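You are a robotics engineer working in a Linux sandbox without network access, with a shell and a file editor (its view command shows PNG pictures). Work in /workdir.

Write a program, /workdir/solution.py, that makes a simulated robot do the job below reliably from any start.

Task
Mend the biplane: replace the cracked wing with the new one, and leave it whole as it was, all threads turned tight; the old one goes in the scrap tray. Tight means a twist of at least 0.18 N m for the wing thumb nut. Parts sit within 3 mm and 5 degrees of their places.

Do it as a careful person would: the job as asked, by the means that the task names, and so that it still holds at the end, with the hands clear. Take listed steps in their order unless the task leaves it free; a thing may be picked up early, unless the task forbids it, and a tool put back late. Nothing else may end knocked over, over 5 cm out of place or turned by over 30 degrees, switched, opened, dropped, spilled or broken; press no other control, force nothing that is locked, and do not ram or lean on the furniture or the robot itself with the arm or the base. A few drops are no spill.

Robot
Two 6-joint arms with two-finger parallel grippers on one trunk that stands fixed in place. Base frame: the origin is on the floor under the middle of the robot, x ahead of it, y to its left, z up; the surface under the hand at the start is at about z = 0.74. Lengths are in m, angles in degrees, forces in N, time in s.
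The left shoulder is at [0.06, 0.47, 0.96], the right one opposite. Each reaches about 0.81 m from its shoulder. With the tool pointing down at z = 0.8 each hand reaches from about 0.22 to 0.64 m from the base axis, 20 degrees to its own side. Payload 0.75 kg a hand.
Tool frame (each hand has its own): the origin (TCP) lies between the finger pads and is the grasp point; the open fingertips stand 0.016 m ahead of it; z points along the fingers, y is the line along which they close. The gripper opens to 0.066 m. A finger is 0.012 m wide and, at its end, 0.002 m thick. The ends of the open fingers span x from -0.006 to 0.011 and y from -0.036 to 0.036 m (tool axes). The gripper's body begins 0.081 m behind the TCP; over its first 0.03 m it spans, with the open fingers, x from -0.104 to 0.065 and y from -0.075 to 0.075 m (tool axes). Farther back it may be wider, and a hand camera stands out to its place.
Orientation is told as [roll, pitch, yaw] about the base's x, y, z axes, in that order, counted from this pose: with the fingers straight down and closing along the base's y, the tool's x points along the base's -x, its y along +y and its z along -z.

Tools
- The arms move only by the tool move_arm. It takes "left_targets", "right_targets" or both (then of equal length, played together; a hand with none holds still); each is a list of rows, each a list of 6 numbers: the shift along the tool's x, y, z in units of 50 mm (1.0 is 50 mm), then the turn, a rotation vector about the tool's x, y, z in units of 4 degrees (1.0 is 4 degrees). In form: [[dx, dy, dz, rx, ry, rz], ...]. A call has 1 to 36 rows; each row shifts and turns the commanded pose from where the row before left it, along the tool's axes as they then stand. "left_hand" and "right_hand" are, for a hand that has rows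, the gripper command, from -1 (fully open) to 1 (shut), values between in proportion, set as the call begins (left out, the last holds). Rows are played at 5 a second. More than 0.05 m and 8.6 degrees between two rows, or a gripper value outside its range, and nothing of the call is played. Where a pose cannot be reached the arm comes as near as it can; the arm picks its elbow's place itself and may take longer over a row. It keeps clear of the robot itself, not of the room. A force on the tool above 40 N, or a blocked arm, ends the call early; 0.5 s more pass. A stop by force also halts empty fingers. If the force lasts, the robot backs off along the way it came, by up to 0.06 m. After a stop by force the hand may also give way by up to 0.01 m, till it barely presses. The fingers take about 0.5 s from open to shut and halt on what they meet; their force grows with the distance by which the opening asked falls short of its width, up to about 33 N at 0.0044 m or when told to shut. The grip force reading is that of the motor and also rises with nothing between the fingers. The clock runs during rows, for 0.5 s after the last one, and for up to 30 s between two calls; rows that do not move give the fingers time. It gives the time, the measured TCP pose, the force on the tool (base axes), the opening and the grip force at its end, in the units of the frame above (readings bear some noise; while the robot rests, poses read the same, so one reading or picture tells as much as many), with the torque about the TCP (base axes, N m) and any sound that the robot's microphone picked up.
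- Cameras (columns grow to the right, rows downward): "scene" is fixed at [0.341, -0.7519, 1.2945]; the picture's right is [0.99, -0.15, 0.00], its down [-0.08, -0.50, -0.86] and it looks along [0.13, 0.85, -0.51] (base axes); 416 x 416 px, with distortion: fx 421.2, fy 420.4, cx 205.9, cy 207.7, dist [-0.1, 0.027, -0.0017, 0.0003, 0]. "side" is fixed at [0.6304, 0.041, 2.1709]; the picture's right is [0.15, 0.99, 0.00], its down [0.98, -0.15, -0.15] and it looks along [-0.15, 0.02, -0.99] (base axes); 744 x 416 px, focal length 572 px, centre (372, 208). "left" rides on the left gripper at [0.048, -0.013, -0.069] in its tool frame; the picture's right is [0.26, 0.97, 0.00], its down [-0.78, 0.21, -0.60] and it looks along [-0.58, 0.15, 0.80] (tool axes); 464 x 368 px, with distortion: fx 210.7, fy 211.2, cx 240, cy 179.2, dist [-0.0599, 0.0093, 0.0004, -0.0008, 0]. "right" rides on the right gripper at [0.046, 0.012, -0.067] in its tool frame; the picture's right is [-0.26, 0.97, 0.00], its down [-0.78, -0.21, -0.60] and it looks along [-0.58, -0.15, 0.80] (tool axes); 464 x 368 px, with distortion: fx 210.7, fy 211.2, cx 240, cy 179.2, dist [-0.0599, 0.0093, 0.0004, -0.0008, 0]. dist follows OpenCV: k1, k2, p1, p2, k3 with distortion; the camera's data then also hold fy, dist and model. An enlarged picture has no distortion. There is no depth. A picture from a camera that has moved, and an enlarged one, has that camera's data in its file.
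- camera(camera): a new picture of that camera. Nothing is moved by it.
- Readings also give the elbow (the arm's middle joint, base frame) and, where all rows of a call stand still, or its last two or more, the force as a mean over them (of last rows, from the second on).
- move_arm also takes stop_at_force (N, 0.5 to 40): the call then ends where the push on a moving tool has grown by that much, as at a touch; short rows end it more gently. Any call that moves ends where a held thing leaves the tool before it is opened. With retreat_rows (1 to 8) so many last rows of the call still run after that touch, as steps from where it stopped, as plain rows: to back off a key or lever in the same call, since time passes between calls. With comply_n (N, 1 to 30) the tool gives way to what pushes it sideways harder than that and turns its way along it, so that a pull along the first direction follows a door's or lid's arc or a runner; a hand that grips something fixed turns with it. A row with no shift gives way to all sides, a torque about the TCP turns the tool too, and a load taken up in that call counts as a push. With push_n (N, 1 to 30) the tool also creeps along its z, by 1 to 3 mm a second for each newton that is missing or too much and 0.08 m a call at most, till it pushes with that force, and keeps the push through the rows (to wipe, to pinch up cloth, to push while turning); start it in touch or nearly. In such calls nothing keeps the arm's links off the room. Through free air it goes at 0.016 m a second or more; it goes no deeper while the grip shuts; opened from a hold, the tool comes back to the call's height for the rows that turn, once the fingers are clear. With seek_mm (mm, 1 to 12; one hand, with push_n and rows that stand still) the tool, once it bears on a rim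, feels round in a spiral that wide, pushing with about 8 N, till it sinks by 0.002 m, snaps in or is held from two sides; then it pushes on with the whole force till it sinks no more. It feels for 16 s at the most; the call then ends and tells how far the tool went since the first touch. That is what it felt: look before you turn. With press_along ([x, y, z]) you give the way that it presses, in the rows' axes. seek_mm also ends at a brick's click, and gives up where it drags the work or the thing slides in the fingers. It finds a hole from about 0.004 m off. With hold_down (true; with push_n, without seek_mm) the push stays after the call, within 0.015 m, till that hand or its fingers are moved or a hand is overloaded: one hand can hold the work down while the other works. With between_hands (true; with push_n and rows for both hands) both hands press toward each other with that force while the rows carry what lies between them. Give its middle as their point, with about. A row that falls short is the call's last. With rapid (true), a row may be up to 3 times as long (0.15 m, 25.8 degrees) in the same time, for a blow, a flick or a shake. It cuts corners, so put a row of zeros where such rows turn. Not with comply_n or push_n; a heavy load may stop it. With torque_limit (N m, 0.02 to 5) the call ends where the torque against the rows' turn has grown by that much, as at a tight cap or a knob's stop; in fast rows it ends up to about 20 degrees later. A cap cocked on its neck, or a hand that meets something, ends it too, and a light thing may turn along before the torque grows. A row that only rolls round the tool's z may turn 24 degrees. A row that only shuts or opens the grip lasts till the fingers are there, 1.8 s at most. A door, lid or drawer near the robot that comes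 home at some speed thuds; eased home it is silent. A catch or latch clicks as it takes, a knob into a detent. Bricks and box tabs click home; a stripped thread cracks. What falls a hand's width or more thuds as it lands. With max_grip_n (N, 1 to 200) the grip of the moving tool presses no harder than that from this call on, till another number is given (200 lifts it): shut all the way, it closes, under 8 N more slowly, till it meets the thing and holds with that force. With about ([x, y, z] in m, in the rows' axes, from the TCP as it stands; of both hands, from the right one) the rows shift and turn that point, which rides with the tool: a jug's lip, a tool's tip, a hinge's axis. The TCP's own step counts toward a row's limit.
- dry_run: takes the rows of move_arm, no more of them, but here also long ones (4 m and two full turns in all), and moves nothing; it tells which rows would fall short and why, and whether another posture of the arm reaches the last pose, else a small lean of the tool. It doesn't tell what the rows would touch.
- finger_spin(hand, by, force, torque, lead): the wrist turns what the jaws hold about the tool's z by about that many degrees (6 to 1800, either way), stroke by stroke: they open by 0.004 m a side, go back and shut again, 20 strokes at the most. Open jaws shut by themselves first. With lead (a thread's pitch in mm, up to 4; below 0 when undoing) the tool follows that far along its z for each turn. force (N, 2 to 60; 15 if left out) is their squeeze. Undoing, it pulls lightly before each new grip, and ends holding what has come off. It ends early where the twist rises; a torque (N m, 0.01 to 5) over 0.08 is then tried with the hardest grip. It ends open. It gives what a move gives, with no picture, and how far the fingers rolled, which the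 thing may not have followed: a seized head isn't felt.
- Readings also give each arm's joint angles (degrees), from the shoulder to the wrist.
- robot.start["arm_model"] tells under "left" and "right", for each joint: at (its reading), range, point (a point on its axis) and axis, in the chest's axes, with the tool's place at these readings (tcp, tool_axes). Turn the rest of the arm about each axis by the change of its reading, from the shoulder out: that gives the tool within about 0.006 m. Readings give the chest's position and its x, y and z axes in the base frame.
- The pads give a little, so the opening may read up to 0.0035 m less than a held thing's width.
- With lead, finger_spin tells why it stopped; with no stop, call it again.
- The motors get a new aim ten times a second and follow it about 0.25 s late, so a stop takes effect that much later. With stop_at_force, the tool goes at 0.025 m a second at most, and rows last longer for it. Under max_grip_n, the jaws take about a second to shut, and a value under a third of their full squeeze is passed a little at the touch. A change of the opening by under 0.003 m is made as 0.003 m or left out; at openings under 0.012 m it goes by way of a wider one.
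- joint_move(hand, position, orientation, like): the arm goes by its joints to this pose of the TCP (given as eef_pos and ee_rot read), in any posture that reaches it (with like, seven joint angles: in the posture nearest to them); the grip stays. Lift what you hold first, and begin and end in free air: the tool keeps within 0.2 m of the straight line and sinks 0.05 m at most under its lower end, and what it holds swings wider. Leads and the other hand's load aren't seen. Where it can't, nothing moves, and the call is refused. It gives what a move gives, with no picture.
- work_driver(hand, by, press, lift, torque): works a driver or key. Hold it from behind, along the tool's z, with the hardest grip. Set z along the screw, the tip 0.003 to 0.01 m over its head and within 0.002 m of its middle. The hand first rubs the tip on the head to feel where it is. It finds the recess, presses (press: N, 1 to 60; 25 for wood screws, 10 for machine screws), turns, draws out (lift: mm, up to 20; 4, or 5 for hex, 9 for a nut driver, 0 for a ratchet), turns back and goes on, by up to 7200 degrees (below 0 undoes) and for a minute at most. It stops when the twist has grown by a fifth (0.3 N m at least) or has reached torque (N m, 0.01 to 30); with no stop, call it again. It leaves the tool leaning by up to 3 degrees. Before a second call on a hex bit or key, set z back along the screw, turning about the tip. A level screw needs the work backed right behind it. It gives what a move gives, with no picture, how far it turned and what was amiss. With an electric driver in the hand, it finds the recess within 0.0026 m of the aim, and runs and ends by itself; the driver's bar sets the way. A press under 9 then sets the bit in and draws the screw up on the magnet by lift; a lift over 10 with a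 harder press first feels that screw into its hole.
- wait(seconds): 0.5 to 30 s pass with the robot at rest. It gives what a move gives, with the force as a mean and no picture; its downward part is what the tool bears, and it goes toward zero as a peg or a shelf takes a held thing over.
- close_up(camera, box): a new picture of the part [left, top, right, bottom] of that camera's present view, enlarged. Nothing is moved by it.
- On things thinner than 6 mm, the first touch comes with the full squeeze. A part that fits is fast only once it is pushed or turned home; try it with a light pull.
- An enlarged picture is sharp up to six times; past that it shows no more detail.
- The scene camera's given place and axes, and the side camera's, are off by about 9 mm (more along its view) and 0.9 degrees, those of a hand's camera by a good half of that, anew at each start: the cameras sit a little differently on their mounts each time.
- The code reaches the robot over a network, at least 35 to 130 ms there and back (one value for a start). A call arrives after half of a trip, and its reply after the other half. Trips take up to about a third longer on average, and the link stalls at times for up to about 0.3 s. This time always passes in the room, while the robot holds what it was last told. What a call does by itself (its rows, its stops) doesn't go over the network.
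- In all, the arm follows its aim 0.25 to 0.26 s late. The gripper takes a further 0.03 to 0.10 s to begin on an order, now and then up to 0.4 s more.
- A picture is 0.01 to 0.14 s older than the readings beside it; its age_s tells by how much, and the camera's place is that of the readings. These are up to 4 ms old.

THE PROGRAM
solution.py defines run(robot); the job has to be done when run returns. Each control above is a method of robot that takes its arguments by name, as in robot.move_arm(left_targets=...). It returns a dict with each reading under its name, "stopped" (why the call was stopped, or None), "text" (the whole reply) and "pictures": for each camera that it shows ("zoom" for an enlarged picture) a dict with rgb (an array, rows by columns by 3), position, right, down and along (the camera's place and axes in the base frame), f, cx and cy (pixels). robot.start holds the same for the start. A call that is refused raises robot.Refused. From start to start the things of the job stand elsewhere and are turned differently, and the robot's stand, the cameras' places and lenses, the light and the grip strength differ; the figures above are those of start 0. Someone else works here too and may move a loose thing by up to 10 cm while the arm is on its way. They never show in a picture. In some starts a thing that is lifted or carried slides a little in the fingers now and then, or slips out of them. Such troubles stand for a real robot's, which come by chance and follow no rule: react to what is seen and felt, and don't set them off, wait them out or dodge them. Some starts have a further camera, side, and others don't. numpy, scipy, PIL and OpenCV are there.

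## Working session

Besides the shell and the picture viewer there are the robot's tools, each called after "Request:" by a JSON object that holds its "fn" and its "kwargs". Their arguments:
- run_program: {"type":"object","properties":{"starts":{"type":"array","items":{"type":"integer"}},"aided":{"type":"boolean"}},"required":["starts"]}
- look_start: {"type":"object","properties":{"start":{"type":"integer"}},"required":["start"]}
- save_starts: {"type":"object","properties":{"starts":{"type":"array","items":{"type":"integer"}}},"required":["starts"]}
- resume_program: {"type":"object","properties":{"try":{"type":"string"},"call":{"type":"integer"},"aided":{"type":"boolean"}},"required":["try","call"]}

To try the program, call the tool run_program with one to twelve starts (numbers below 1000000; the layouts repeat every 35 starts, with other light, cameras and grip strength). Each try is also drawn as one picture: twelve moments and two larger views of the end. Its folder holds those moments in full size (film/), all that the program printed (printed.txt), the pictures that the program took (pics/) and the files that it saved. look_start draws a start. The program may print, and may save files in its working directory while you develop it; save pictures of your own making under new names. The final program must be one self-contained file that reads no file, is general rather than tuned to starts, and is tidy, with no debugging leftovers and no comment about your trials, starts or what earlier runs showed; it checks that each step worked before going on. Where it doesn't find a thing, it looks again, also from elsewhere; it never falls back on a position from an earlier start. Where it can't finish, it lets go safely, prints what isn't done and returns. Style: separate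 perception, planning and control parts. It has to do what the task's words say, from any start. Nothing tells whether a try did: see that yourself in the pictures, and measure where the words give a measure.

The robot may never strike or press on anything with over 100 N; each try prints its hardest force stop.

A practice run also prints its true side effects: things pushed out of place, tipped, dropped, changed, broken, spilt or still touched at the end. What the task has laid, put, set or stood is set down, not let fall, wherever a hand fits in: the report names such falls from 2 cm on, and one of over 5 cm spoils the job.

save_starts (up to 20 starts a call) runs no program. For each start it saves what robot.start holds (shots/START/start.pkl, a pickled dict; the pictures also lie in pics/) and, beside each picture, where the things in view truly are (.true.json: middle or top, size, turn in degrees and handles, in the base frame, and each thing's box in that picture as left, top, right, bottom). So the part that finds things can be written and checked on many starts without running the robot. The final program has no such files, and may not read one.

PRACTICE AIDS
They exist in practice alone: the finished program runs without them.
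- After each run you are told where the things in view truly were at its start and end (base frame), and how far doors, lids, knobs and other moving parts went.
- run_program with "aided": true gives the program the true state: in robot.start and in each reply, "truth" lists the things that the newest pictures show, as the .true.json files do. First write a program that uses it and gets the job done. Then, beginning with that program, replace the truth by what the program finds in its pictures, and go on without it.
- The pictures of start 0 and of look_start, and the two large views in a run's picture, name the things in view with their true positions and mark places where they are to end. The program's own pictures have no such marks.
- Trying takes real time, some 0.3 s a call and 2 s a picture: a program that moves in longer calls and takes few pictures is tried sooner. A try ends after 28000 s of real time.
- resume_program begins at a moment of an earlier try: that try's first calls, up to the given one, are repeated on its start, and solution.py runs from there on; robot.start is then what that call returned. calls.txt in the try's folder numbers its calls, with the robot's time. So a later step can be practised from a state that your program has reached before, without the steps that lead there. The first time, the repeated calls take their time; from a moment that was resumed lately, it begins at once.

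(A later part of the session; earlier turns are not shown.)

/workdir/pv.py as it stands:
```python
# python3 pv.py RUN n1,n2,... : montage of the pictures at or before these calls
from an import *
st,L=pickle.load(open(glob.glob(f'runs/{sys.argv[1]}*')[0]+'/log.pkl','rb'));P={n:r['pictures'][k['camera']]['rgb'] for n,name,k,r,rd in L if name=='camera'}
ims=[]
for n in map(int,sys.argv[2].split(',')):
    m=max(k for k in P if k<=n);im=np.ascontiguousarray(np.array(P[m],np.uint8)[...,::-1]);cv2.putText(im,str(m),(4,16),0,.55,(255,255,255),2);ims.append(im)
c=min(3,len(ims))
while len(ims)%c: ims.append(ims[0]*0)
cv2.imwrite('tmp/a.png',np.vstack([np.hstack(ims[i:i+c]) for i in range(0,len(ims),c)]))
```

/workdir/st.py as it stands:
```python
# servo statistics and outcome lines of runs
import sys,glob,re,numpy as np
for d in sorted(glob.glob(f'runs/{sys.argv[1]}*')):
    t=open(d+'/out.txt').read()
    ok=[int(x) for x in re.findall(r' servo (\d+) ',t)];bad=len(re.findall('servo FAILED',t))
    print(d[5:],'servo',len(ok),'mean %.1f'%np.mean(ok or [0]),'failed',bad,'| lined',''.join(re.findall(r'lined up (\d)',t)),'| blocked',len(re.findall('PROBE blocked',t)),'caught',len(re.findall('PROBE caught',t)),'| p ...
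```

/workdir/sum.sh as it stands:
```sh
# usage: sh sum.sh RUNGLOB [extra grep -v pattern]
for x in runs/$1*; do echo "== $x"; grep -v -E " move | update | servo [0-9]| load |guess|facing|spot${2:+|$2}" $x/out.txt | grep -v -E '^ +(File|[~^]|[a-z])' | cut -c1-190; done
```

Request:
{"fn": "run_program", "kwargs": {"starts": [55,56,57,58,59,60], "aided": true}}

```text
start 55: the program ran to its end; ended at 790 s after 506 calls; force stops 0; side effects: none; picture: runs/032_start55/film.png
truly, at the start (base frame, m): biplane fuselage middle [0.504, 0.065, 0.799], turned 165.0 degrees; new wing middle [0.387, 0.359, 0.757], turned -106.0 degrees; red cabin block middle [0.513, 0.098, 0.822], turned 165.0 degrees; upper wing middle [0.513, 0.098, 0.822], turned 165.0 degrees; wing thumb nut middle [0.513, 0.098, 0.852], turned 165.0 degrees; cracked wing middle [0.513, 0.098, 0.801], turned 165.0 degrees; scrap tray top [0.5, -0.25, 0.744], turned -90.0 degrees; scrap tray middle [0.5, -0.25, 0.751], turned -90.0 degrees; wing rest middle [0.387, 0.359, 0.747], turned -106.0 degrees
truly, at the end (base frame, m): biplane fuselage middle [0.538, 0.129, 0.799], turned -164.0 degrees; new wing middle [0.528, 0.161, 0.801], turned -168.0 degrees; red cabin block middle [0.528, 0.161, 0.822], turned -168.0 degrees; upper wing middle [0.528, 0.162, 0.822], turned -168.0 degrees; wing thumb nut middle [0.528, 0.161, 0.852], turned 17.0 degrees; cracked wing middle [0.503, -0.247, 0.747], turned 90.0 degrees; scrap tray top [0.507, -0.25, 0.744], turned -89.0 degrees; wing rest middle [0.387, 0.359, 0.747], turned -106.0 degrees; scrap tray middle [0.507, -0.25, 0.751], turned -89.0 degrees
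Setback: the cabin is not where it was last seen.
Setback: the biplane is not where it was last seen.
Setback: the left hand does not reach [0.48 0.16 0.86].

start 56: the program ran to its end; ended at 613 s after 377 calls; force stops 0; side effects: none; picture: runs/032_start56/film.png
truly, at the start (base frame, m): biplane fuselage middle [0.398, 0.103, 0.799], turned 176.0 degrees; new wing middle [0.49, 0.396, 0.757], turned -56.0 degrees; red cabin block middle [0.4, 0.136, 0.822], turned 176.0 degrees; upper wing middle [0.4, 0.136, 0.822], turned 176.0 degrees; wing thumb nut middle [0.4, 0.136, 0.852], turned 176.0 degrees; cracked wing middle [0.4, 0.136, 0.801], turned 176.0 degrees; scrap tray top [0.55, -0.2, 0.744], turned -90.0 degrees; scrap tray middle [0.55, -0.2, 0.751], turned -90.0 degrees; wing rest middle [0.49, 0.396, 0.747], turned -56.0 degrees; leaflet middle [0.709, 0.218, 0.873], turned -85.0 degrees
truly, at the end (base frame, m): biplane fuselage middle [0.4, 0.103, 0.799], turned 176.0 degrees; new wing middle [0.402, 0.136, 0.801], turned 177.0 degrees; red cabin block middle [0.403, 0.136, 0.822], turned 176.0 degrees; upper wing middle [0.529, 0.625, 0.764], turned 151.0 degrees; wing thumb nut middle [0.396, 0.554, 0.746], turned -155.0 degrees; cracked wing middle [0.551, -0.198, 0.747], turned -91.0 degrees; scrap tray top [0.549, -0.2, 0.744], turned -90.0 degrees; wing rest middle [0.49, 0.396, 0.747], turned -56.0 degrees
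Setback: the biplane is not where it was last seen.
Setback: the biplane is not where it was last seen.
Setback: the biplane is nowhere to be seen.
Setback: the biplane is not where it was last seen.
Setback: the biplane is not where it was last seen.
Setback: the biplane is not where it was last seen.
Not done: put on the upper wing; put on and tighten the thumb nut; put the plane back in its place.

start 57: the program ran to its end; ended at 1163 s after 743 calls; force stops 0; side effects: none; picture: runs/032_start57/film.png
truly, at the start (base frame, m): biplane fuselage middle [0.384, 0.06, 0.799], turned 151.0 degrees; new wing middle [0.396, 0.314, 0.757], turned -78.0 degrees; red cabin block middle [0.4, 0.089, 0.822], turned 151.0 degrees; upper wing middle [0.4, 0.089, 0.822], turned 151.0 degrees; wing thumb nut middle [0.4, 0.089, 0.852], turned 151.0 degrees; cracked wing middle [0.4, 0.089, 0.801], turned 151.0 degrees; scrap tray top [0.5, -0.25, 0.744], turned -90.0 degrees; wing rest middle [0.396, 0.314, 0.747], turned -78.0 degrees; scrap tray middle [0.5, -0.25, 0.751], turned -90.0 degrees; leaflet middle [0.657, 0.141, 0.873], turned -95.0 degrees
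truly, at the end (base frame, m): biplane fuselage middle [0.374, 0.067, 0.799], turned 148.0 degrees; new wing middle [0.393, 0.096, 0.801], turned -30.0 degrees; red cabin block middle [0.393, 0.096, 0.822], turned 150.0 degrees; upper wing middle [0.393, 0.096, 0.822], turned 150.0 degrees; wing thumb nut middle [0.392, 0.096, 0.852], turned -46.0 degrees; cracked wing middle [0.502, -0.25, 0.747], turned 90.0 degrees; scrap tray top [0.5, -0.25, 0.744], turned -90.0 degrees; wing rest middle [0.396, 0.314, 0.747], turned -78.0 degrees; scrap tray middle [0.5, -0.25, 0.751], turned -90.0 degrees
Setback: the cabin slipped out of the fingers.
Setback: the thumb nut does not come tight.

start 58: the program ran to its end; ended at 1192 s after 765 calls; force stops 0; side effects: none; picture: runs/032_start58/film.png
truly, at the start (base frame, m): biplane fuselage middle [0.404, 0.014, 0.799], turned 177.0 degrees; new wing middle [0.445, 0.267, 0.757], turned -121.0 degrees; red cabin block middle [0.406, 0.047, 0.822], turned 177.0 degrees; upper wing middle [0.406, 0.047, 0.822], turned 177.0 degrees; wing thumb nut middle [0.406, 0.047, 0.852], turned 177.0 degrees; cracked wing middle [0.406, 0.047, 0.801], turned 177.0 degrees; scrap tray top [0.5, -0.3, 0.744], turned -90.0 degrees; wing rest middle [0.445, 0.267, 0.747], turned -121.0 degrees; scrap tray middle [0.5, -0.3, 0.751], turned -90.0 degrees
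truly, at the end (base frame, m): biplane fuselage middle [0.394, 0.026, 0.799], turned 175.0 degrees; new wing middle [0.397, 0.059, 0.801], turned -8.0 degrees; red cabin block middle [0.397, 0.059, 0.822], turned 172.0 degrees; upper wing middle [0.397, 0.059, 0.822], turned 171.0 degrees; wing thumb nut middle [0.397, 0.059, 0.852], turned 102.0 degrees; cracked wing middle [0.502, -0.299, 0.747], turned 90.0 degrees; scrap tray top [0.501, -0.3, 0.744], turned -90.0 degrees; wing rest middle [0.446, 0.267, 0.747], turned -122.0 degrees; scrap tray middle [0.501, -0.3, 0.751], turned -90.0 degrees
Setback: the thumb nut does not come tight.

start 59: the program ran to its end; ended at 684 s after 464 calls; force stops 0; side effects: none; picture: runs/032_start59/film.png
truly, at the start (base frame, m): biplane fuselage middle [0.398, -0.008, 0.799], turned 172.0 degrees; new wing middle [0.407, 0.283, 0.757], turned -78.0 degrees; red cabin block middle [0.402, 0.025, 0.822], turned 172.0 degrees; upper wing middle [0.402, 0.025, 0.822], turned 172.0 degrees; wing thumb nut middle [0.402, 0.025, 0.852], turned 172.0 degrees; cracked wing middle [0.402, 0.025, 0.801], turned 172.0 degrees; scrap tray top [0.5, -0.3, 0.744], turned -90.0 degrees; scrap tray middle [0.5, -0.3, 0.751], turned -90.0 degrees; wing rest middle [0.407, 0.283, 0.747], turned -78.0 degrees; leaflet middle [0.706, -0.038, 0.873], turned -84.0 degrees
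truly, at the end (base frame, m): biplane fuselage middle [0.408, -0.053, 0.799], turned -160.0 degrees; new wing middle [0.395, -0.021, 0.801], turned -156.0 degrees; red cabin block middle [0.395, -0.021, 0.822], turned -156.0 degrees; upper wing middle [0.396, -0.022, 0.822], turned -156.0 degrees; wing thumb nut middle [0.396, -0.021, 0.855], turned 10.0 degrees; cracked wing middle [0.501, -0.298, 0.747], turned 90.0 degrees; scrap tray top [0.495, -0.3, 0.744], turned -91.0 degrees; wing rest middle [0.408, 0.283, 0.747], turned -78.0 degrees; scrap tray middle [0.495, -0.3, 0.751], turned -91.0 degrees
Setback: the biplane is not where it was last seen.
Setback: the biplane is not where it was last seen.
Setback: the left hand does not reach [ 0.4  -0.02  0.86].
Setback: the left hand does not reach [ 0.4  -0.02  0.86].
Setback: the left hand does not reach [ 0.4  -0.03  0.86].
Setback: the left hand does not reach [ 0.4  -0.03  0.86].
Not done: put on and tighten the thumb nut; put the plane back in its place.

start 60: the program ran to its end; ended at 688 s after 428 calls; force stops 0; side effects: none; picture: runs/032_start60/film.png
truly, at the start (base frame, m): biplane fuselage middle [0.42, 0.134, 0.799], turned 178.0 degrees; new wing middle [0.446, 0.378, 0.757], turned -79.0 degrees; red cabin block middle [0.421, 0.168, 0.822], turned 178.0 degrees; upper wing middle [0.421, 0.168, 0.822], turned 178.0 degrees; wing thumb nut middle [0.421, 0.168, 0.852], turned 178.0 degrees; cracked wing middle [0.421, 0.168, 0.801], turned 178.0 degrees; scrap tray top [0.45, -0.2, 0.744], turned -90.0 degrees; wing rest middle [0.446, 0.378, 0.747], turned -79.0 degrees; scrap tray middle [0.45, -0.2, 0.751], turned -90.0 degrees; leaflet middle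 [0.661, 0.193, 0.873], turned -86.0 degrees
truly, at the end (base frame, m): biplane fuselage middle [0.403, 0.142, 0.799], turned 172.0 degrees; new wing middle [0.409, 0.175, 0.801], turned -8.0 degrees; red cabin block middle [0.409, 0.175, 0.822], turned 172.0 degrees; upper wing middle [0.409, 0.175, 0.822], turned 172.0 degrees; wing thumb nut middle [0.408, 0.175, 0.852], turned -36.0 degrees; cracked wing middle [0.449, -0.199, 0.747], turned 90.0 degrees; scrap tray top [0.45, -0.2, 0.744], turned -90.0 degrees; wing rest middle [0.448, 0.379, 0.747], turned -80.0 degrees
```

```bash
cd /workdir; python3 st.py 032; sh sum.sh 032_start55 'stroke|lined|rise of' | cut -c1-230
```

```text
032_start55 servo 28 mean 2.6 failed 1 | lined 1111 | blocked 0 caught 0 | press 2 | rises [-0.0, 0.4, 0.4, 0.4, -0.4] | tray ['[103.13  28.52] True'] | draw [0.18, 0.3]
032_start56 servo 16 mean 1.6 failed 1 | lined 11 | blocked 0 caught 0 | press 0 | rises [0.4, 0.4, 0.7] | tray ['[102.    26.29] True'] | draw []
032_start57 servo 35 mean 2.1 failed 4 | lined 1111 | blocked 0 caught 0 | press 3 | rises [0.0, 0.2, 0.4, 0.2, 0.1] | tray ['[100.53  25.74] True'] | draw [0.25, 0.05, 0.04, 0.03, 0.03, 0.05, 0.06, 0.06, 0.03, 0.01, 0.07, 0.03, 0.0, 0.26, 0.29]
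032_start58 servo 30 mean 2.7 failed 7 | lined 1111 | blocked 0 caught 0 | press 2 | rises [-0.5, 0.4, -0.1, 0.0, 11.4] | tray ['[101.06  24.71] True'] | draw [0.14, 0.06, 0.08, 0.06, 0.04, 0.04, 0.07, 0.04, 0.03, 0.04, 0.04, 0.05, 0.26, 0.23]
032_start59 servo 23 mean 2.5 failed 3 | lined 11122 | blocked 1 caught 0 | press 0 | rises [-0.7, 0.3, 0.3, 0.3] | tray ['[103.06  29.61] True'] | draw []
032_start60 servo 24 mean 1.8 failed 3 | lined 1111 | blocked 0 caught 0 | press 0 | rises [0.3, 0.4, 0.2, 0.3, -0.5] | tray ['[100.33  23.89] True'] | draw [0.25, 0.28]
== runs/032_start55
0 ===== 0 find the things t 0.0
20 enter new wing [385.88 364.76 759.66] 1.7 askew False on stud False
23 no sight thumb nut 31 0.34
23 no sight thumb nut 20 0.24
23 no sight thumb nut 19 0.24
23 no sight thumb nut 19 0.21
27 ===== 1 bring the plane within reach t 68.3
31 no sight thumb nut 14 0.19
33 no sight thumb nut 11 0.1
35 no sight thumb nut 8 0.11
49 no sight thumb nut 9 0.14
49 ===== 2 take off the thumb nut t 101.9
97 PRESS 0.0 5.285123526784879 [-12.3, 8.6, 0.8]
144 ===== 3 take off the upper wing t 246.8
162 ===== 4 take off the cabin t 281.7
182 ===== 5 put the cracked wing in the scrap tray t 310.7
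185 no sight cracked wing 41 0.0
200 handover 148 0.95 [-1.3   1.28  0.04 -2.12 -0.17 -0.33]
202 handover 180 0.92 [-0.01  0.03  0.53  0.83 -0.4  -0.14]
225 in tray [103.13  28.52] True
225 ===== 6 put on the new wing t 382.9
254 PROBE hover new wing off [-0.   0.6] z [0.864, 0.87] yaw 0.0 tilt 0 plane [0.472, 0.091, 0.799] 166.0 0
256 dip new wing 5.5 off [ 1.31 -0.28] pivot 0.4 [-6.1, 5.2, 0.6]
258 seat new wing 1.5 [1.7, -2.2, 0.4]
262 PROBE released new wing off [-1.   0.4] z [0.798, 0.804] yaw 0.0 tilt 0 plane [0.472, 0.091, 0.799] 166.0 0
262 ===== 7 put on the cabin t 428.2
268 no sight cabin 3 0.01
268 SETBACK the cabin is not where it was last seen [291.71  47.2  776.  ]
271 enter cabin [327.85  87.57 769.84] 10.1 askew True on stud False
271 FOUND cabin [327.85  87.57 769.84] 34 10 truth [[0.329, 0.092, 0.758], 35.0, 0, [0.74, 0.776]]
274 enter cabin [325.68  88.21 773.35] 2.4 askew False on stud False
284 no sight new wing 41 0.0
299 PROBE hover cabin off [-2.   0.1] z [0.864, 0.901] yaw 0.0 tilt 0 plane [0.472, 0.091, 0.799] 166.0 0
301 dip cabin 0.4 off [-0.92  0.16] pivot 0.3 [0.7, -1.7, 3.1]
303 dip cabin 5.7 off [ 0.11 -0.1 ] pivot 0.5 [-12.5, 9.7, -1.4]
305 seat cabin 0.1 [1.4, -1.1, 0.2]
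309 PROBE released cabin off [-1.   0.4] z [0.804, 0.84] yaw -1.0 tilt 0 plane [0.472, 0.091, 0.799] 166.0 0
309 ===== 8 put on the upper wing t 486.0
336 PROBE hover upper wing off [-2.   0.1] z [0.819, 0.869] yaw 0.0 tilt 1 plane [0.472, 0.091, 0.799] 166.0 0
338 dip upper wing 4.0 off [ 0.35 -0.2 ] pivot 0.8 [-6.5, 5.9, 0.7]
340 seat upper wing 0.6 [-2.3, 1.7, 0.8]
344 PROBE released upper wing off [-0.7 -0.6] z [0.798, 0.846] yaw 0.0 tilt 0 plane [0.472, 0.091, 0.799] 166.0 0
344 ===== 9 put on and tighten the thumb nut t 529.1
362 no sight biplane 25 0.13
365 no sight biplane 34 0.26
366 PROBE hover thumb nut off [-2.   0.1] z [0.86, 0.873] yaw 29.0 tilt 1 plane [0.472, 0.091, 0.799] 166.0 0
368 dip thumb nut 2.5 off [ 0.06 -0.32] pivot 0.5 [-6.2, 4.6, 0.0]
370 dip thumb nut 3.1 off [ 0.54 -0.39] pivot 0.5 [-9.0, 7.1, -0.2]
371 PRESS 10.5 5.376743646465137 [0.2, -0.4, 5.5]
385 no sight biplane 58 0.43
395 no sight biplane 60 0.43
402 no sight upper wing 12 0.06
402 no sight biplane 3 0.0
402 no sight thumb nut 11 0.15
402 SETBACK the biplane is not where it was last seen [471.17 115.39 798.  ]
405 FOUND biplane [481.79 154.88 798.  ] -168 0 truth [[0.493, 0.128, 0.799], -169.0, 0, [0.74, 0.857]]
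407 no sight biplane 50 0.0
409 SETBACK the left hand does not reach [0.48 0.16 0.86] [0. 0. 0.]
416 no sight biplane 43 0.0
450 servo FAILED 8 1 [-0.61  0.83  2.28] [ 0.44  0.51 -0.04]
453 CUT stopped in row 9 (left hand): the torque grew by the amount asked; the commanded pose is now the measured one
468 draw up 10.5 [0.   0.11 0.15 0.11 0.11 0.15 0.1  0.2  0.19 0.26 0.2  0.11 0.19 0.18 0.18] [5.5, -4.7, 16.4] 32.4 0.0267 0.8616
484 draw up 10.5 [0.   0.21 0.27 0.29 0.34] [-4.8, 2.5, 8.5] 33.5 0.0267 0.8629
488 no sight biplane 38 0.0
488 ===== 10 put the plane back in its place t 759.6
491 no sight thumb nut 14 0.04
493 no sight thumb nut 11 0.15
495 no sight thumb nut 8 0.07
503 no sight thumb nut 10 0.17
```

```bash
cd /workdir; sh sum.sh 032_start56 'stroke|lined|rise of' | cut -c1-200 | tail -50
```

```text
== runs/032_start56
0 ===== 0 find the things t 0.0
21 enter new wing [481.13 386.15 759.15] 1.2 askew False on stud False
24 no sight thumb nut 19 0.37
24 no sight thumb nut 18 0.28
24 no sight thumb nut 12 0.07
28 ===== 1 bring the plane within reach t 71.5
32 no sight thumb nut 13 0.1
32 ===== 2 take off the thumb nut t 84.4
92 no sight thumb nut 26 0.3
116 ===== 3 take off the upper wing t 224.4
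119 no sight biplane 45 0.52
136 ===== 4 take off the cabin t 253.7
148 servo FAILED 6 1 [-1.9  -0.46 -3.14] [ 0.09  0.25 -0.02]
159 ===== 5 put the cracked wing in the scrap tray t 285.7
173 handover 181 0.97 [ 3.83 -1.72  2.52  0.73 -0.06  0.69]
175 handover 190 0.92 [ 0.57 -0.87  0.13  0.1  -0.47 -0.14]
198 in tray [102.    26.29] True
198 ===== 6 put on the new wing t 353.2
222 PROBE hover new wing off [-0.3  0.5] z [0.859, 0.868] yaw 0.0 tilt 1 plane [0.399, 0.103, 0.799] 177.0 0
224 dip new wing 2.0 off [-0.37  0.47] pivot 0.3 [0.5, -0.4, 4.0]
226 dip new wing 4.1 off [-0.44  0.57] pivot 0.4 [-1.9, 1.8, 1.7]
228 seat new wing 0.5 [-0.4, 0.2, 0.2]
232 PROBE released new wing off [0.3 0.5] z [0.798, 0.804] yaw 1.0 tilt 0 plane [0.4, 0.103, 0.799] 176.0 0
232 ===== 7 put on the cabin t 398.2
247 no sight new wing 36 0.0
253 PROBE hover cabin off [-0.7  0.5] z [0.862, 0.898] yaw 0.0 tilt 0 plane [0.4, 0.103, 0.799] 176.0 0
255 dip cabin 4.7 off [ 0.14 -0.29] pivot 0.3 [-0.1, 0.4, 2.3]
257 seat cabin 0.2 [0.4, 0.0, 4.6]
261 PROBE released cabin off [-0.7  0.5] z [0.804, 0.84] yaw 0.0 tilt 0 plane [0.4, 0.103, 0.799] 176.0 0
261 ===== 8 put on the upper wing t 429.7
285 SETBACK the biplane is not where it was last seen [400.17 134.31 798.  ]
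288 FOUND biplane [400.55 135.84 798.  ] 175 0 truth [[0.4, 0.103, 0.799], 176.0, 0, [0.74, 0.857]]
295 SETBACK the biplane is not where it was last seen [400.52 135.22 798.  ]
318 SETBACK the biplane is nowhere to be seen [0. 0. 0.]
330 FOUND biplane [400.96 135.17 798.  ] 175 0 truth [[0.4, 0.103, 0.799], 176.0, 0, [0.74, 0.857]]
347 SETBACK the biplane is not where it was last seen [400.03 135.79 798.  ]
350 FOUND biplane [402.29 136.68 798.  ] 176 0 truth [[0.4, 0.103, 0.799], 176.0, 0, [0.74, 0.857]]
355 no sight biplane 26 0.5
355 SETBACK the biplane is not where it was last seen [401.04 136.44 798.  ]
358 FOUND biplane [403.4  137.59 798.  ] 176 0 truth [[0.4, 0.103, 0.799], 176.0, 0, [0.74, 0.857]]
365 SETBACK the biplane is not where it was last seen [402.12 136.01 798.  ]
```

```bash
cd /workdir; awk '$1>=276 && $1<=300' runs/032_start56/out.txt | cut -c1-200; python3 pv.py 032_start56 283,285,288,295 2>&1 | tail -3
```

```text
276 move left [556.91 607.22 806.61] [ 0.13  0.17  0.74 -0.03 -0.16  0.07] [3.2, 1.0, -1.6]
277 load upper wing 186 0.88 [ 0.16 -0.12 -0.12 -0.11  0.31 -0.16]
278 move left [556.77 607.06 930.  ] [-0.59 -0.63 -0.49 -0.02 -0.04 -0.12] [-1.1, -1.3, -0.8]
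279 move left [432.77 191.96 930.  ] [ 2.49 -0.2  -0.89 -0.23 -0.11  0.13] [-6.6, 3.5, -1.9]
280 move left [432.77 191.96 915.46] [ 0.36  1.06 -0.4   0.04  0.24  0.18] [-2.1, 0.8, -1.3]
281 load upper wing 175 0.86 [-0.04  0.05  0.01 -0.05  0.05  0.15]
281 update new wing 34 0.81 [-2.5   0.44  1.72  1.21 -1.81 -0.83] 1.1
281 update biplane 57 0.77 [-0.46 -1.04  0.23 -0.36  0.74 -0.02] 3.8
282 move left [428.44 132.12 915.55] [ 1.08 -0.41  0.05 -0.07  0.07  0.2 ] [-4.9, 3.1, -1.6]
283 load upper wing 177 0.85 [ 0.02  0.02  0.    0.11  0.03 -0.04]
283 update biplane 46 0.78 [-0.13  0.75 -1.37  0.95  0.32  0.03] 3.7
284 move left [428.42 132.17 867.03] [-1.76 -0.1   0.66  0.    0.11 -0.24] [1.9, -1.2, -1.6]
285 load upper wing 183 0.87 [-0.03 -0.01  0.05  0.15  0.01  0.01]
285 SETBACK the biplane is not where it was last seen [400.17 134.31 798.  ]
286 move left [ 430.18  132.27 1070.  ] [-2.27 -1.59  0.66  0.12  0.06 -0.06] [6.4, -5.3, 3.9]
287 move left [ 531.35  280.42 1070.  ] [-0.09 -2.34  0.5   0.13  0.1  -0.14] [2.4, 0.0, 1.5]
288 guess new wing [416. 132. 804.] 154 0.75
288 facing [(130, np.float64(0.8)), (80, np.float64(0.71))]
288 update new wing 154 0.75 [-0.    0.03  0.92  2.23  0.03 -0.  ] 7.8
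288 FOUND biplane [400.55 135.84 798.  ] 175 0 truth [[0.4, 0.103, 0.799], 176.0, 0, [0.74, 0.857]]
289 move left [432.96 193.65 930.  ] [-0.72  0.96  2.55 -0.2  -0.3   0.26] [-0.5, 1.2, -2.1]
290 move left [432.96 193.65 915.58] [-0.18  0.39  1.49 -0.15 -0.21  0.01] [1.4, -1.2, -0.8]
291 load upper wing 173 0.85 [-0.03  0.03 -0.07 -0.11  0.19  0.18]
291 update new wing 37 0.79 [-3.41  2.9  -6.89  0.98 -1.61 -1.09] 2.6
291 update biplane 41 0.84 [-0.34 -0.05  2.16  1.34  0.49 -0.72] 1.8
292 move left [428.6  133.35 915.46] [ 0.29  0.12  0.23  0.03 -0.05  0.02] [-6.4, 5.1, -2.8]
293 load upper wing 178 0.85 [ 0.01 -0.   -0.03  0.08  0.04 -0.12]
293 update biplane 27 0.56 [-0.55 -0.28  1.43 -0.46  0.59  0.12] 1.8
294 move left [428.73 133.15 866.96] [-0.89  0.11 -0.48 -0.16  0.1   0.01] [1.6, -0.7, -1.2]
295 load upper wing 182 0.86 [-0.02 -0.01  0.04  0.06  0.01 -0.02]
295 SETBACK the biplane is not where it was last seen [400.52 135.22 798.  ]
296 move left [ 429.62  133.04 1070.  ] [ 0.05  1.28 -0.04 -0.16 -0.01 -0.02] [-8.0, 8.0, -7.2]
297 move left [ 540.71  277.86 1070.  ] [-2.51 -0.88  4.69 -0.16 -0.33 -0.38] [10.8, -4.5, 2.5]
299 move left [ 314.43  315.74 1070.  ] [-1.97 -0.55 -2.93  0.25  0.61  0.16] [1.7, -0.7, 1.0]
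```

```bash
cd /workdir; awk '$1>=370 && $1<=416' runs/032_start55/out.txt | cut -c1-200; cat pv.py dr.py
```

```text
370 load thumb nut 46 0.62 [-0.15 -0.03  0.21  0.03  0.04 -0.8 ]
370 dip thumb nut 3.1 off [ 0.54 -0.39] pivot 0.5 [-9.0, 7.1, -0.2]
371 PRESS 10.5 5.376743646465137 [0.2, -0.4, 5.5]
373 stroke 104 0.8647 0.026 [-4.4, 4.2, 8.9] 0.8692
377 update upper wing 97 0.83 [-0.06  0.47  0.34 -3.2   0.78 -0.4 ] 11.9
377 update biplane 59 0.77 [ 1.   -0.05 -1.31 -0.89 -1.52  0.13] 5.0
377 update thumb nut 50 0.62 [ -0.73  -0.41  -1.39  -0.44  -0.62 -13.73] 9.0
378 servo 1 0 [ 0.59 -0.35  0.77] [-0.53 -0.53  0.41]
381 stroke 323 0.8638 0.004 [-2.4, 0.1, 12.3] 0.8635
385 update upper wing 93 0.75 [ 2.69  0.07 -0.27  0.14 -0.32  1.09] 8.9
385 no sight biplane 58 0.43
385 update thumb nut 52 0.7 [ 0.85  0.03 -0.03  0.55 -0.19  5.34] 4.1
387 move left [474.79 117.29 864.81] [ 0.52 -1.2   2.9  -0.28 -0.26 -0.15] [5.1, -5.9, 1.3]
388 servo 3 1 [ 0.38 -0.85 -0.6 ] [-0.28 -0.26 -0.14]
391 stroke 323 0.8629 0.07 [-0.6, -1.6, 11.0] 0.8641
395 update upper wing 104 0.76 [ 2.89  2.95 -0.16 -0.8   0.08 -4.05] 19.9
395 no sight biplane 60 0.43
395 update thumb nut 55 0.78 [  0.46  -0.02  -0.56   0.46  -0.95 -19.02] 5.3
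395 servo 0 0 [ 0.95  0.12 -0.07] [-0.57 -0.8   0.03]
398 stroke 324 0.862 0.046 [-1.9, 0.2, 8.0] 0.8626
402 no sight upper wing 12 0.06
402 no sight biplane 3 0.0
402 no sight thumb nut 11 0.15
402 SETBACK the biplane is not where it was last seen [471.17 115.39 798.  ]
403 move left [468.23 116.2  998.  ] [ 0.73 -0.92 -4.16 -0.04 -0.13  0.27] [-12.8, 11.1, -5.7]
404 move left [471.17 115.39 998.  ] [-1.65 -0.21  6.83 -0.38 -0.26  0.01] [14.6, -13.0, 4.3]
405 guess upper wing [488. 156. 846.] 155 0.76
405 facing [(38, np.float64(0.1)), (102, np.float64(0.74))]
405 update upper wing 155 0.76 [ 0.01 -0.01  1.59 -0.26 -0.35 -0.  ] 1.9
405 FOUND biplane [481.79 154.88 798.  ] -168 0 truth [[0.493, 0.128, 0.799], -169.0, 0, [0.74, 0.857]]
406 move left [481.87 154.88 930.  ] [-0.76 -0.78  1.48 -0.01 -0.15  0.24] [3.3, -3.3, 0.0]
407 update upper wing 173 0.96 [-1.   -0.48 -1.26 -0.1  -0.19  0.2 ] 2.1
407 no sight biplane 50 0.0
407 update thumb nut 54 0.76 [ 0.16  0.56 -1.22 -1.23  0.35 11.54] 4.7
408 move left [483.71 154.71 889.2 ] [-0.96  0.06 -0.23  0.   -0.01 -0.08] [6.4, -3.8, -0.7]
409 update upper wing 126 0.82 [-0.02 -0.14  0.5   1.12 -0.19  0.  ] 4.1
409 update biplane 72 0.86 [-0.99  0.17 -0.22  0.9   1.92 -2.31] 116.7
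409 update biplane 72 0.86 [-0.99  0.17 -0.21  0.9   1.92 -2.31] 4.1
409 update thumb nut 61 0.76 [ 0.39  0.56  0.07  0.39 -0.05  4.06] 1.8
409 SETBACK the left hand does not reach [0.48 0.16 0.86] [0. 0. 0.]
412 move left [484.47 155.33 930.  ] [ 0.35 -0.58  2.57 -0.27 -0.3   0.06] [2.2, -1.7, -1.9]
413 move left [484.01 155.55 930.  ] [-0.63  0.31  1.86 -0.02 -0.2   0.11] [2.4, -1.6, -0.5]
414 update upper wing 175 0.95 [ 0.52 -0.36 -0.19 -0.25 -0.06  2.52] 106.0
414 update upper wing 175 0.95 [ 0.52 -0.36 -0.19 -0.25 -0.06  2.52] 0.5
414 update biplane 60 0.79 [-1.51  0.2   0.6   1.26  2.45 -2.47] 7.2
414 update thumb nut 55 0.69 [ 0.59  0.49 -0.01 -0.2  -1.68  0.26] 3.9
415 move left [483.79 155.53 889.2 ] [-1.16  0.05 -1.91  0.12  0.17  0.12] [6.9, -5.4, 0.8]
416 update upper wing 167 0.73 [ 0.29 -0.18  0.41  0.12 -0.   -0.06] 2.5
416 no sight biplane 43 0.0
416 update thumb nut 59 0.72 [-0.11  0.2  -0.43 -1.25 -0.7  -2.24] 1.8
# python3 pv.py RUN n1,n2,... : montage of the pictures at or before these calls
from an import *
st,L=pickle.load(open(glob.glob(f'runs/{sys.argv[1]}*')[0]+'/log.pkl','rb'));P={n:r['pictures'][k['camera']]['rgb'] for n,name,k,r,rd in L if name=='camera'}
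ims=[]
for n in map(int,sys.argv[2].split(',')):
    m=max(k for k in P if k<=n);im=np.ascontiguousarray(np.array(P[m],np.uint8)[...,::-1]);cv2.putText(im,str(m),(4,16),0,.55,(255,255,255),2);ims.append(im)
c=min(3,len(ims))
while len(ims)%c: ims.append(ims[0]*0)
cv2.imwrite('tmp/a.png',np.vstack([np.hstack(ims[i:i+c]) for i in range(0,len(ims),c)]))
# python3 dr.py RUN a b : twist, nut and plane yaw per call
from an import *
st,L=pickle.load(open(glob.glob(f'runs/{sys.argv[1]}*')[0]+'/log.pkl','rb'));a,b=int(sys.argv[2]),int(sys.argv[3])
o=[]
for n,name,k,r,rd in L:
    if a<=n<=b and name=='move_arm':
        T={t['name']:t for t in r.get('truth') or [] if 'centre' in t}
        R=Rotation.from_euler('xyz',r['left_ee_rot'],degrees=True).as_matrix()@TOOL_DOWN
        nu,pl=T.get('wing thumb nut',{}),T.get('biplane fuselage',{})
        if r['left_width']<.035 and nu and pl: o.append(f"{n}: yaw{r['left_ee_rot'][2]:.0f} T{-np.dot(r['left_torque'],R[:,2]):.2f} F{r['left_ft_force'][2]:.0f} z{r['left_eef_pos'][2]*1000-800:.1f} w{r['left_width']*1000:.1f} rel{wrap(nu['yaw']-pl['yaw']):.0f} pl{pl['yaw']:.0f}")
for i in range(0,len(o),3): print(' | '.join(o[i:i+3]))
```

View /workdir/tmp/a.png

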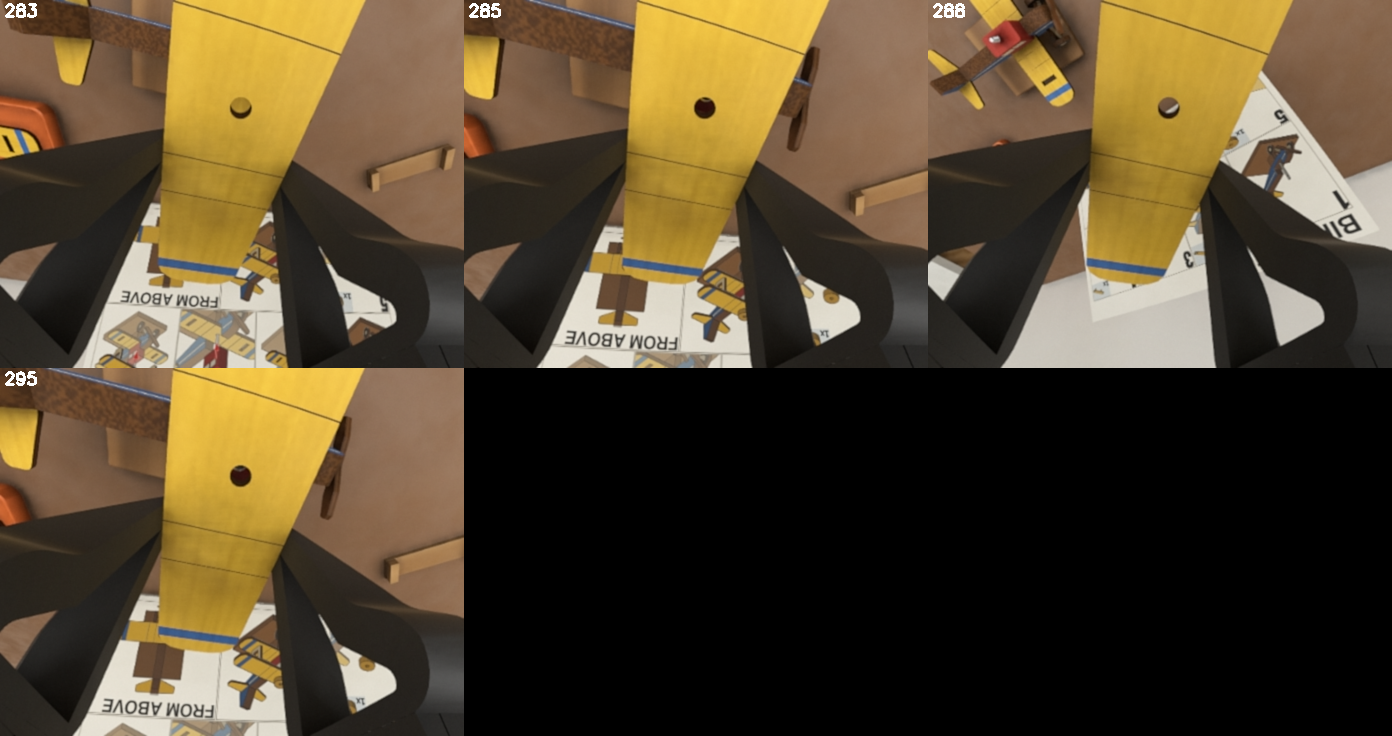

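```bash
cd /workdir; sh sum.sh 032_start57 'lined|rise of|no sight' | sed -n '/===== 9/,$p' | cut -c1-210; sh sum.sh 032_start58 'lined|no sight' | sed -n '/===== 9/,$p' | cut -c1-210
```

```text
318 ===== 9 put on and tighten the thumb nut t 514.9
339 PROBE hover thumb nut off [-1.1  0.5] z [0.863, 0.877] yaw 30.0 tilt 1 plane [0.387, 0.06, 0.799] 153.0 0
341 dip thumb nut 4.5 off [ 0.22 -0.72] pivot 1.0 [-3.0, 3.4, 1.9]
343 stroke 96 0.8647 -0.062 [0.2, -0.6, 8.9] 0.8682
353 stroke 323 0.8638 0.029 [-0.6, 0.6, 5.8] 0.8645
365 stroke 323 0.8629 0.034 [2.3, -3.4, 11.2] 0.8637
377 servo FAILED 8 0 [0.34 0.03 2.55] [0.19 0.69 0.2 ]
380 CUT stopped in row 5 (left hand): the torque grew by the amount asked; the commanded pose is now the measured one
380 stroke 85 0.8627 -0.038 [-5.5, 4.6, 0.8] 0.8622
388 draw up 10.5 [0.   0.09 0.18 0.2  0.22 0.2  0.22 0.34] [1.7, -1.0, 15.3] 33.1 0.0266 0.8618
414 draw up 10.5 [0.   0.07 0.01 0.04 0.04 0.03 0.02 0.05 0.01 0.02 0.06 0.03 0.01 0.03 0.04 0.08] [-0.4, 1.4, 12.6] 32.9 0.0263 0.8636
435 draw up 10.5 [ 0.    0.02  0.08  0.02  0.08  0.05  0.04  0.08 -0.02  0.05  0.04  0.03  0.08  0.03  0.01  0.08] [-1.3, 1.3, 12.3] 32.8 0.0263 0.8639
459 draw up 10.5 [ 0.    0.04  0.01  0.07  0.05 -0.    0.05  0.01  0.02  0.02  0.02 -0.02  0.06  0.04  0.02  0.04] [-0.3, 0.3, 14.1] 32.7 0.0266 0.8632
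483 draw up 10.5 [0.   0.05 0.01 0.06 0.04 0.02 0.08 0.04 0.05 0.06 0.01 0.05 0.04 0.04 0.01 0.03] [0.9, -1.7, 15.2] 32.6 0.0266 0.8638
510 draw up 10.5 [0.   0.07 0.02 0.03 0.01 0.04 0.04 0.05 0.04 0.03 0.03 0.04 0.01 0.   0.1  0.04] [4.5, -4.2, 12.1] 33.3 0.0263 0.8635
532 draw up 10.5 [ 0.    0.06  0.02 -0.    0.02  0.03  0.04  0.03  0.06  0.1   0.05  0.02  0.02  0.06  0.07  0.06] [1.5, -0.7, 14.7] 32.3 0.0269 0.8635
558 draw up 10.5 [0.   0.07 0.05 0.03 0.03 0.02 0.06 0.08 0.01 0.03 0.05 0.06 0.06 0.07 0.04 0.06] [0.8, -0.3, 8.0] 33.3 0.0266 0.8637
579 draw up 10.5 [ 0.    0.06  0.08  0.06  0.07  0.02  0.05  0.02  0.05  0.05  0.1   0.06 -0.01  0.06 -0.03  0.07] [5.1, -3.2, 12.3] 32.8 0.0266 0.864
605 draw up 10.5 [ 0.    0.07  0.04  0.08  0.06  0.03  0.03  0.04  0.01  0.03  0.01  0.07  0.05  0.01  0.02 -0.  ] [-2.5, 3.6, 9.5] 32.6 0.0269 0.8635
626 draw up 10.5 [ 0.    0.04  0.06  0.07  0.1   0.06  0.09  0.05 -0.    0.05  0.08  0.07  0.04  0.05  0.07  0.09] [-1.3, 1.1, 6.1] 32.7 0.0266 0.863
650 draw up 10.5 [0.   0.04 0.03 0.02 0.04 0.02 0.03 0.02 0.06 0.01 0.04 0.05 0.03 0.03 0.02 0.03] [1.6, -2.1, 9.8] 32.9 0.0266 0.8636
671 draw up 10.5 [ 0.    0.06  0.08  0.05  0.03  0.02  0.04  0.04  0.03  0.   -0.01  0.05  0.05  0.   -0.    0.01] [1.2, -1.8, 8.8] 32.8 0.0269 0.8635
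671 SETBACK the thumb nut does not come tight [0. 0. 0.]
672 PRESS 0.0 -5.163343207148888 [3.3, -2.7, -3.9]
686 stroke 318 0.859 0.024 [-1.7, 2.0, 7.3] 0.863
698 servo FAILED 8 1 [ 1.24 -0.46  1.12] [-0.44 -0.57  0.31]
702 stroke 322 0.859 0.145 [3.9, -5.9, 9.4] 0.8613
714 servo FAILED 8 2 [ 0.86  0.57 -1.68] [ 0.04 -0.13  0.07]
716 PRESS 10.5 3.6657819165101238 [3.7, -4.0, 5.3]
718 CUT stopped in row 3 (left hand): the torque grew by the amount asked; the commanded pose is now the measured one
718 stroke 3 0.859 0.034 [-4.0, 4.9, -0.3] 0.8652
722 draw up 10.5 [0.   0.24 0.24 0.3 ] [2.6, -3.1, 11.2] 32.7 0.0266 0.8644
734 draw up 10.5 [0.   0.19 0.27 0.2  0.2  0.3  0.37] [0.8, -1.3, 10.4] 33.3 0.0269 0.862
738 ===== 10 put the plane back in its place t 1150.2
313 ===== 9 put on and tighten the thumb nut t 503.1
343 PROBE hover thumb nut off [-1.3  0.5] z [0.863, 0.876] yaw 0.0 tilt 1 plane [0.401, 0.016, 0.799] 177.0 0
345 dip thumb nut 1.1 off [-0.69  0.32] pivot 0.3 [0.1, -1.3, 4.8]
347 dip thumb nut 4.3 off [-0.09 -0.42] pivot 0.1 [2.8, -4.8, 8.2]
349 stroke 89 0.8648 0.034 [2.3, -2.8, 11.4] 0.8685
356 stroke 324 0.8639 -0.001 [3.5, -3.9, 9.9] 0.865
365 stroke 324 0.863 0.027 [1.1, -3.1, 12.6] 0.8634
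376 stroke 324 0.8621 0.041 [4.8, -7.1, 14.0] 0.8629
388 servo FAILED 8 0 [ 0.45 -0.83  1.78] [ 0.54  0.68 -0.69]
391 CUT stopped in row 5 (left hand): the torque grew by the amount asked; the commanded pose is now the measured one
391 stroke 70 0.8619 -0.007 [-3.9, 4.2, 0.0] 0.8623
407 draw up 10.5 [0.   0.15 0.17 0.16 0.09 0.1  0.1  0.11 0.11 0.14 0.13 0.13 0.1  0.09 0.16 0.16] [0.5, 0.2, 13.0] 33.0 0.0268 0.8622
419 servo FAILED 8 0 [-1.86 -0.17 -3.82] [ 0.91  0.4  -1.01]
436 draw up 10.5 [0.   0.04 0.06 0.06 0.04 0.07 0.07 0.07 0.08 0.06 0.05 0.02 0.05 0.08 0.04 0.05] [-3.2, 3.3, 10.4] 32.7 0.027 0.8664
461 draw up 10.5 [0.   0.02 0.07 0.03 0.03 0.13 0.03 0.08 0.07 0.11 0.07 0.08 0.09 0.1  0.06 0.08] [-2.1, 3.0, 10.1] 33.1 0.0264 0.8631
473 servo FAILED 8 1 [-0.78  0.78 -3.9 ] [-0.13 -0.09 -0.23]
490 draw up 10.5 [0.   0.07 0.04 0.05 0.05 0.09 0.1  0.07 0.08 0.01 0.02 0.06 0.02 0.07 0.06 0.05] [4.0, -4.6, 12.5] 32.9 0.0266 0.8675
519 draw up 10.5 [0.   0.04 0.08 0.07 0.05 0.03 0.08 0.03 0.01 0.02 0.03 0.05 0.01 0.03 0.07 0.01] [2.9, -3.7, 8.2] 33.5 0.027 0.8644
531 servo FAILED 8 1 [-0.88 -0.26 -6.17] [-0.1  -0.4  -0.13]
548 draw up 10.5 [0.   0.07 0.08 0.03 0.09 0.06 0.05 0.09 0.07 0.05 0.1  0.07 0.06 0.06 0.03 0.04] [5.0, -6.7, 13.6] 33.0 0.0268 0.87
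570 draw up 10.5 [0.   0.05 0.05 0.05 0.06 0.03 0.05 0.07 0.09 0.06 0.04 0.06 0.05 0.06 0.08 0.06] [5.5, -7.3, 10.0] 32.9 0.0266 0.8641
592 draw up 10.5 [0.   0.05 0.09 0.08 0.06 0.09 0.1  0.07 0.07 0.04 0.04 0.07 0.07 0.02 0.05 0.04] [-2.9, 3.4, 6.7] 32.9 0.027 0.8647
617 draw up 10.5 [0.   0.04 0.07 0.07 0.08 0.03 0.05 0.06 0.05 0.07 0.09 0.06 0.05 0.02 0.02 0.05] [2.2, -3.7, 10.2] 33.0 0.0268 0.8638
638 draw up 10.5 [0.   0.07 0.07 0.03 0.03 0.07 0.07 0.07 0.07 0.04 0.05 0.08 0.07 0.07 0.03 0.02] [0.7, -1.8, 9.8] 32.7 0.0266 0.8637
663 draw up 10.5 [0.   0.05 0.06 0.07 0.11 0.05 0.02 0.06 0.05 0.01 0.05 0.05 0.04 0.04 0.03 0.05] [-4.6, 6.0, 7.5] 32.5 0.0268 0.8637
684 draw up 10.5 [0.   0.05 0.06 0.06 0.1  0.08 0.06 0.07 0.09 0.1  0.09 0.03 0.   0.03 0.05 0.06] [4.0, -4.3, 10.8] 32.9 0.0268 0.8638
684 SETBACK the thumb nut does not come tight [0. 0. 0.]
698 servo FAILED 6 0 [1.81 0.23 1.24] [0.03 0.01 0.04]
702 CUT stopped in row 27 (left hand): the torque grew by the amount asked; the commanded pose is now the measured one
702 stroke 305 0.859 -0.156 [3.7, -5.2, 3.3] 0.8618
729 draw up 10.5 [0.   0.04 0.06 0.1  0.14 0.11 0.15 0.18 0.18 0.18 0.2  0.23 0.25 0.28 0.24] [0.5, -2.2, 10.7] 32.5 0.0264 0.8626
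756 draw up 13.5 [0.   0.23 0.24 0.14 0.15 0.11 0.13 0.17 0.11 0.1  0.13 0.14 0.16 0.19 0.24 0.27] [5.2, -6.2, 13.2] 33.0 0.0268 0.8622
760 rise of thumb nut 19 11.375849181074372
760 ===== 10 put the plane back in its place t 1180.0
```

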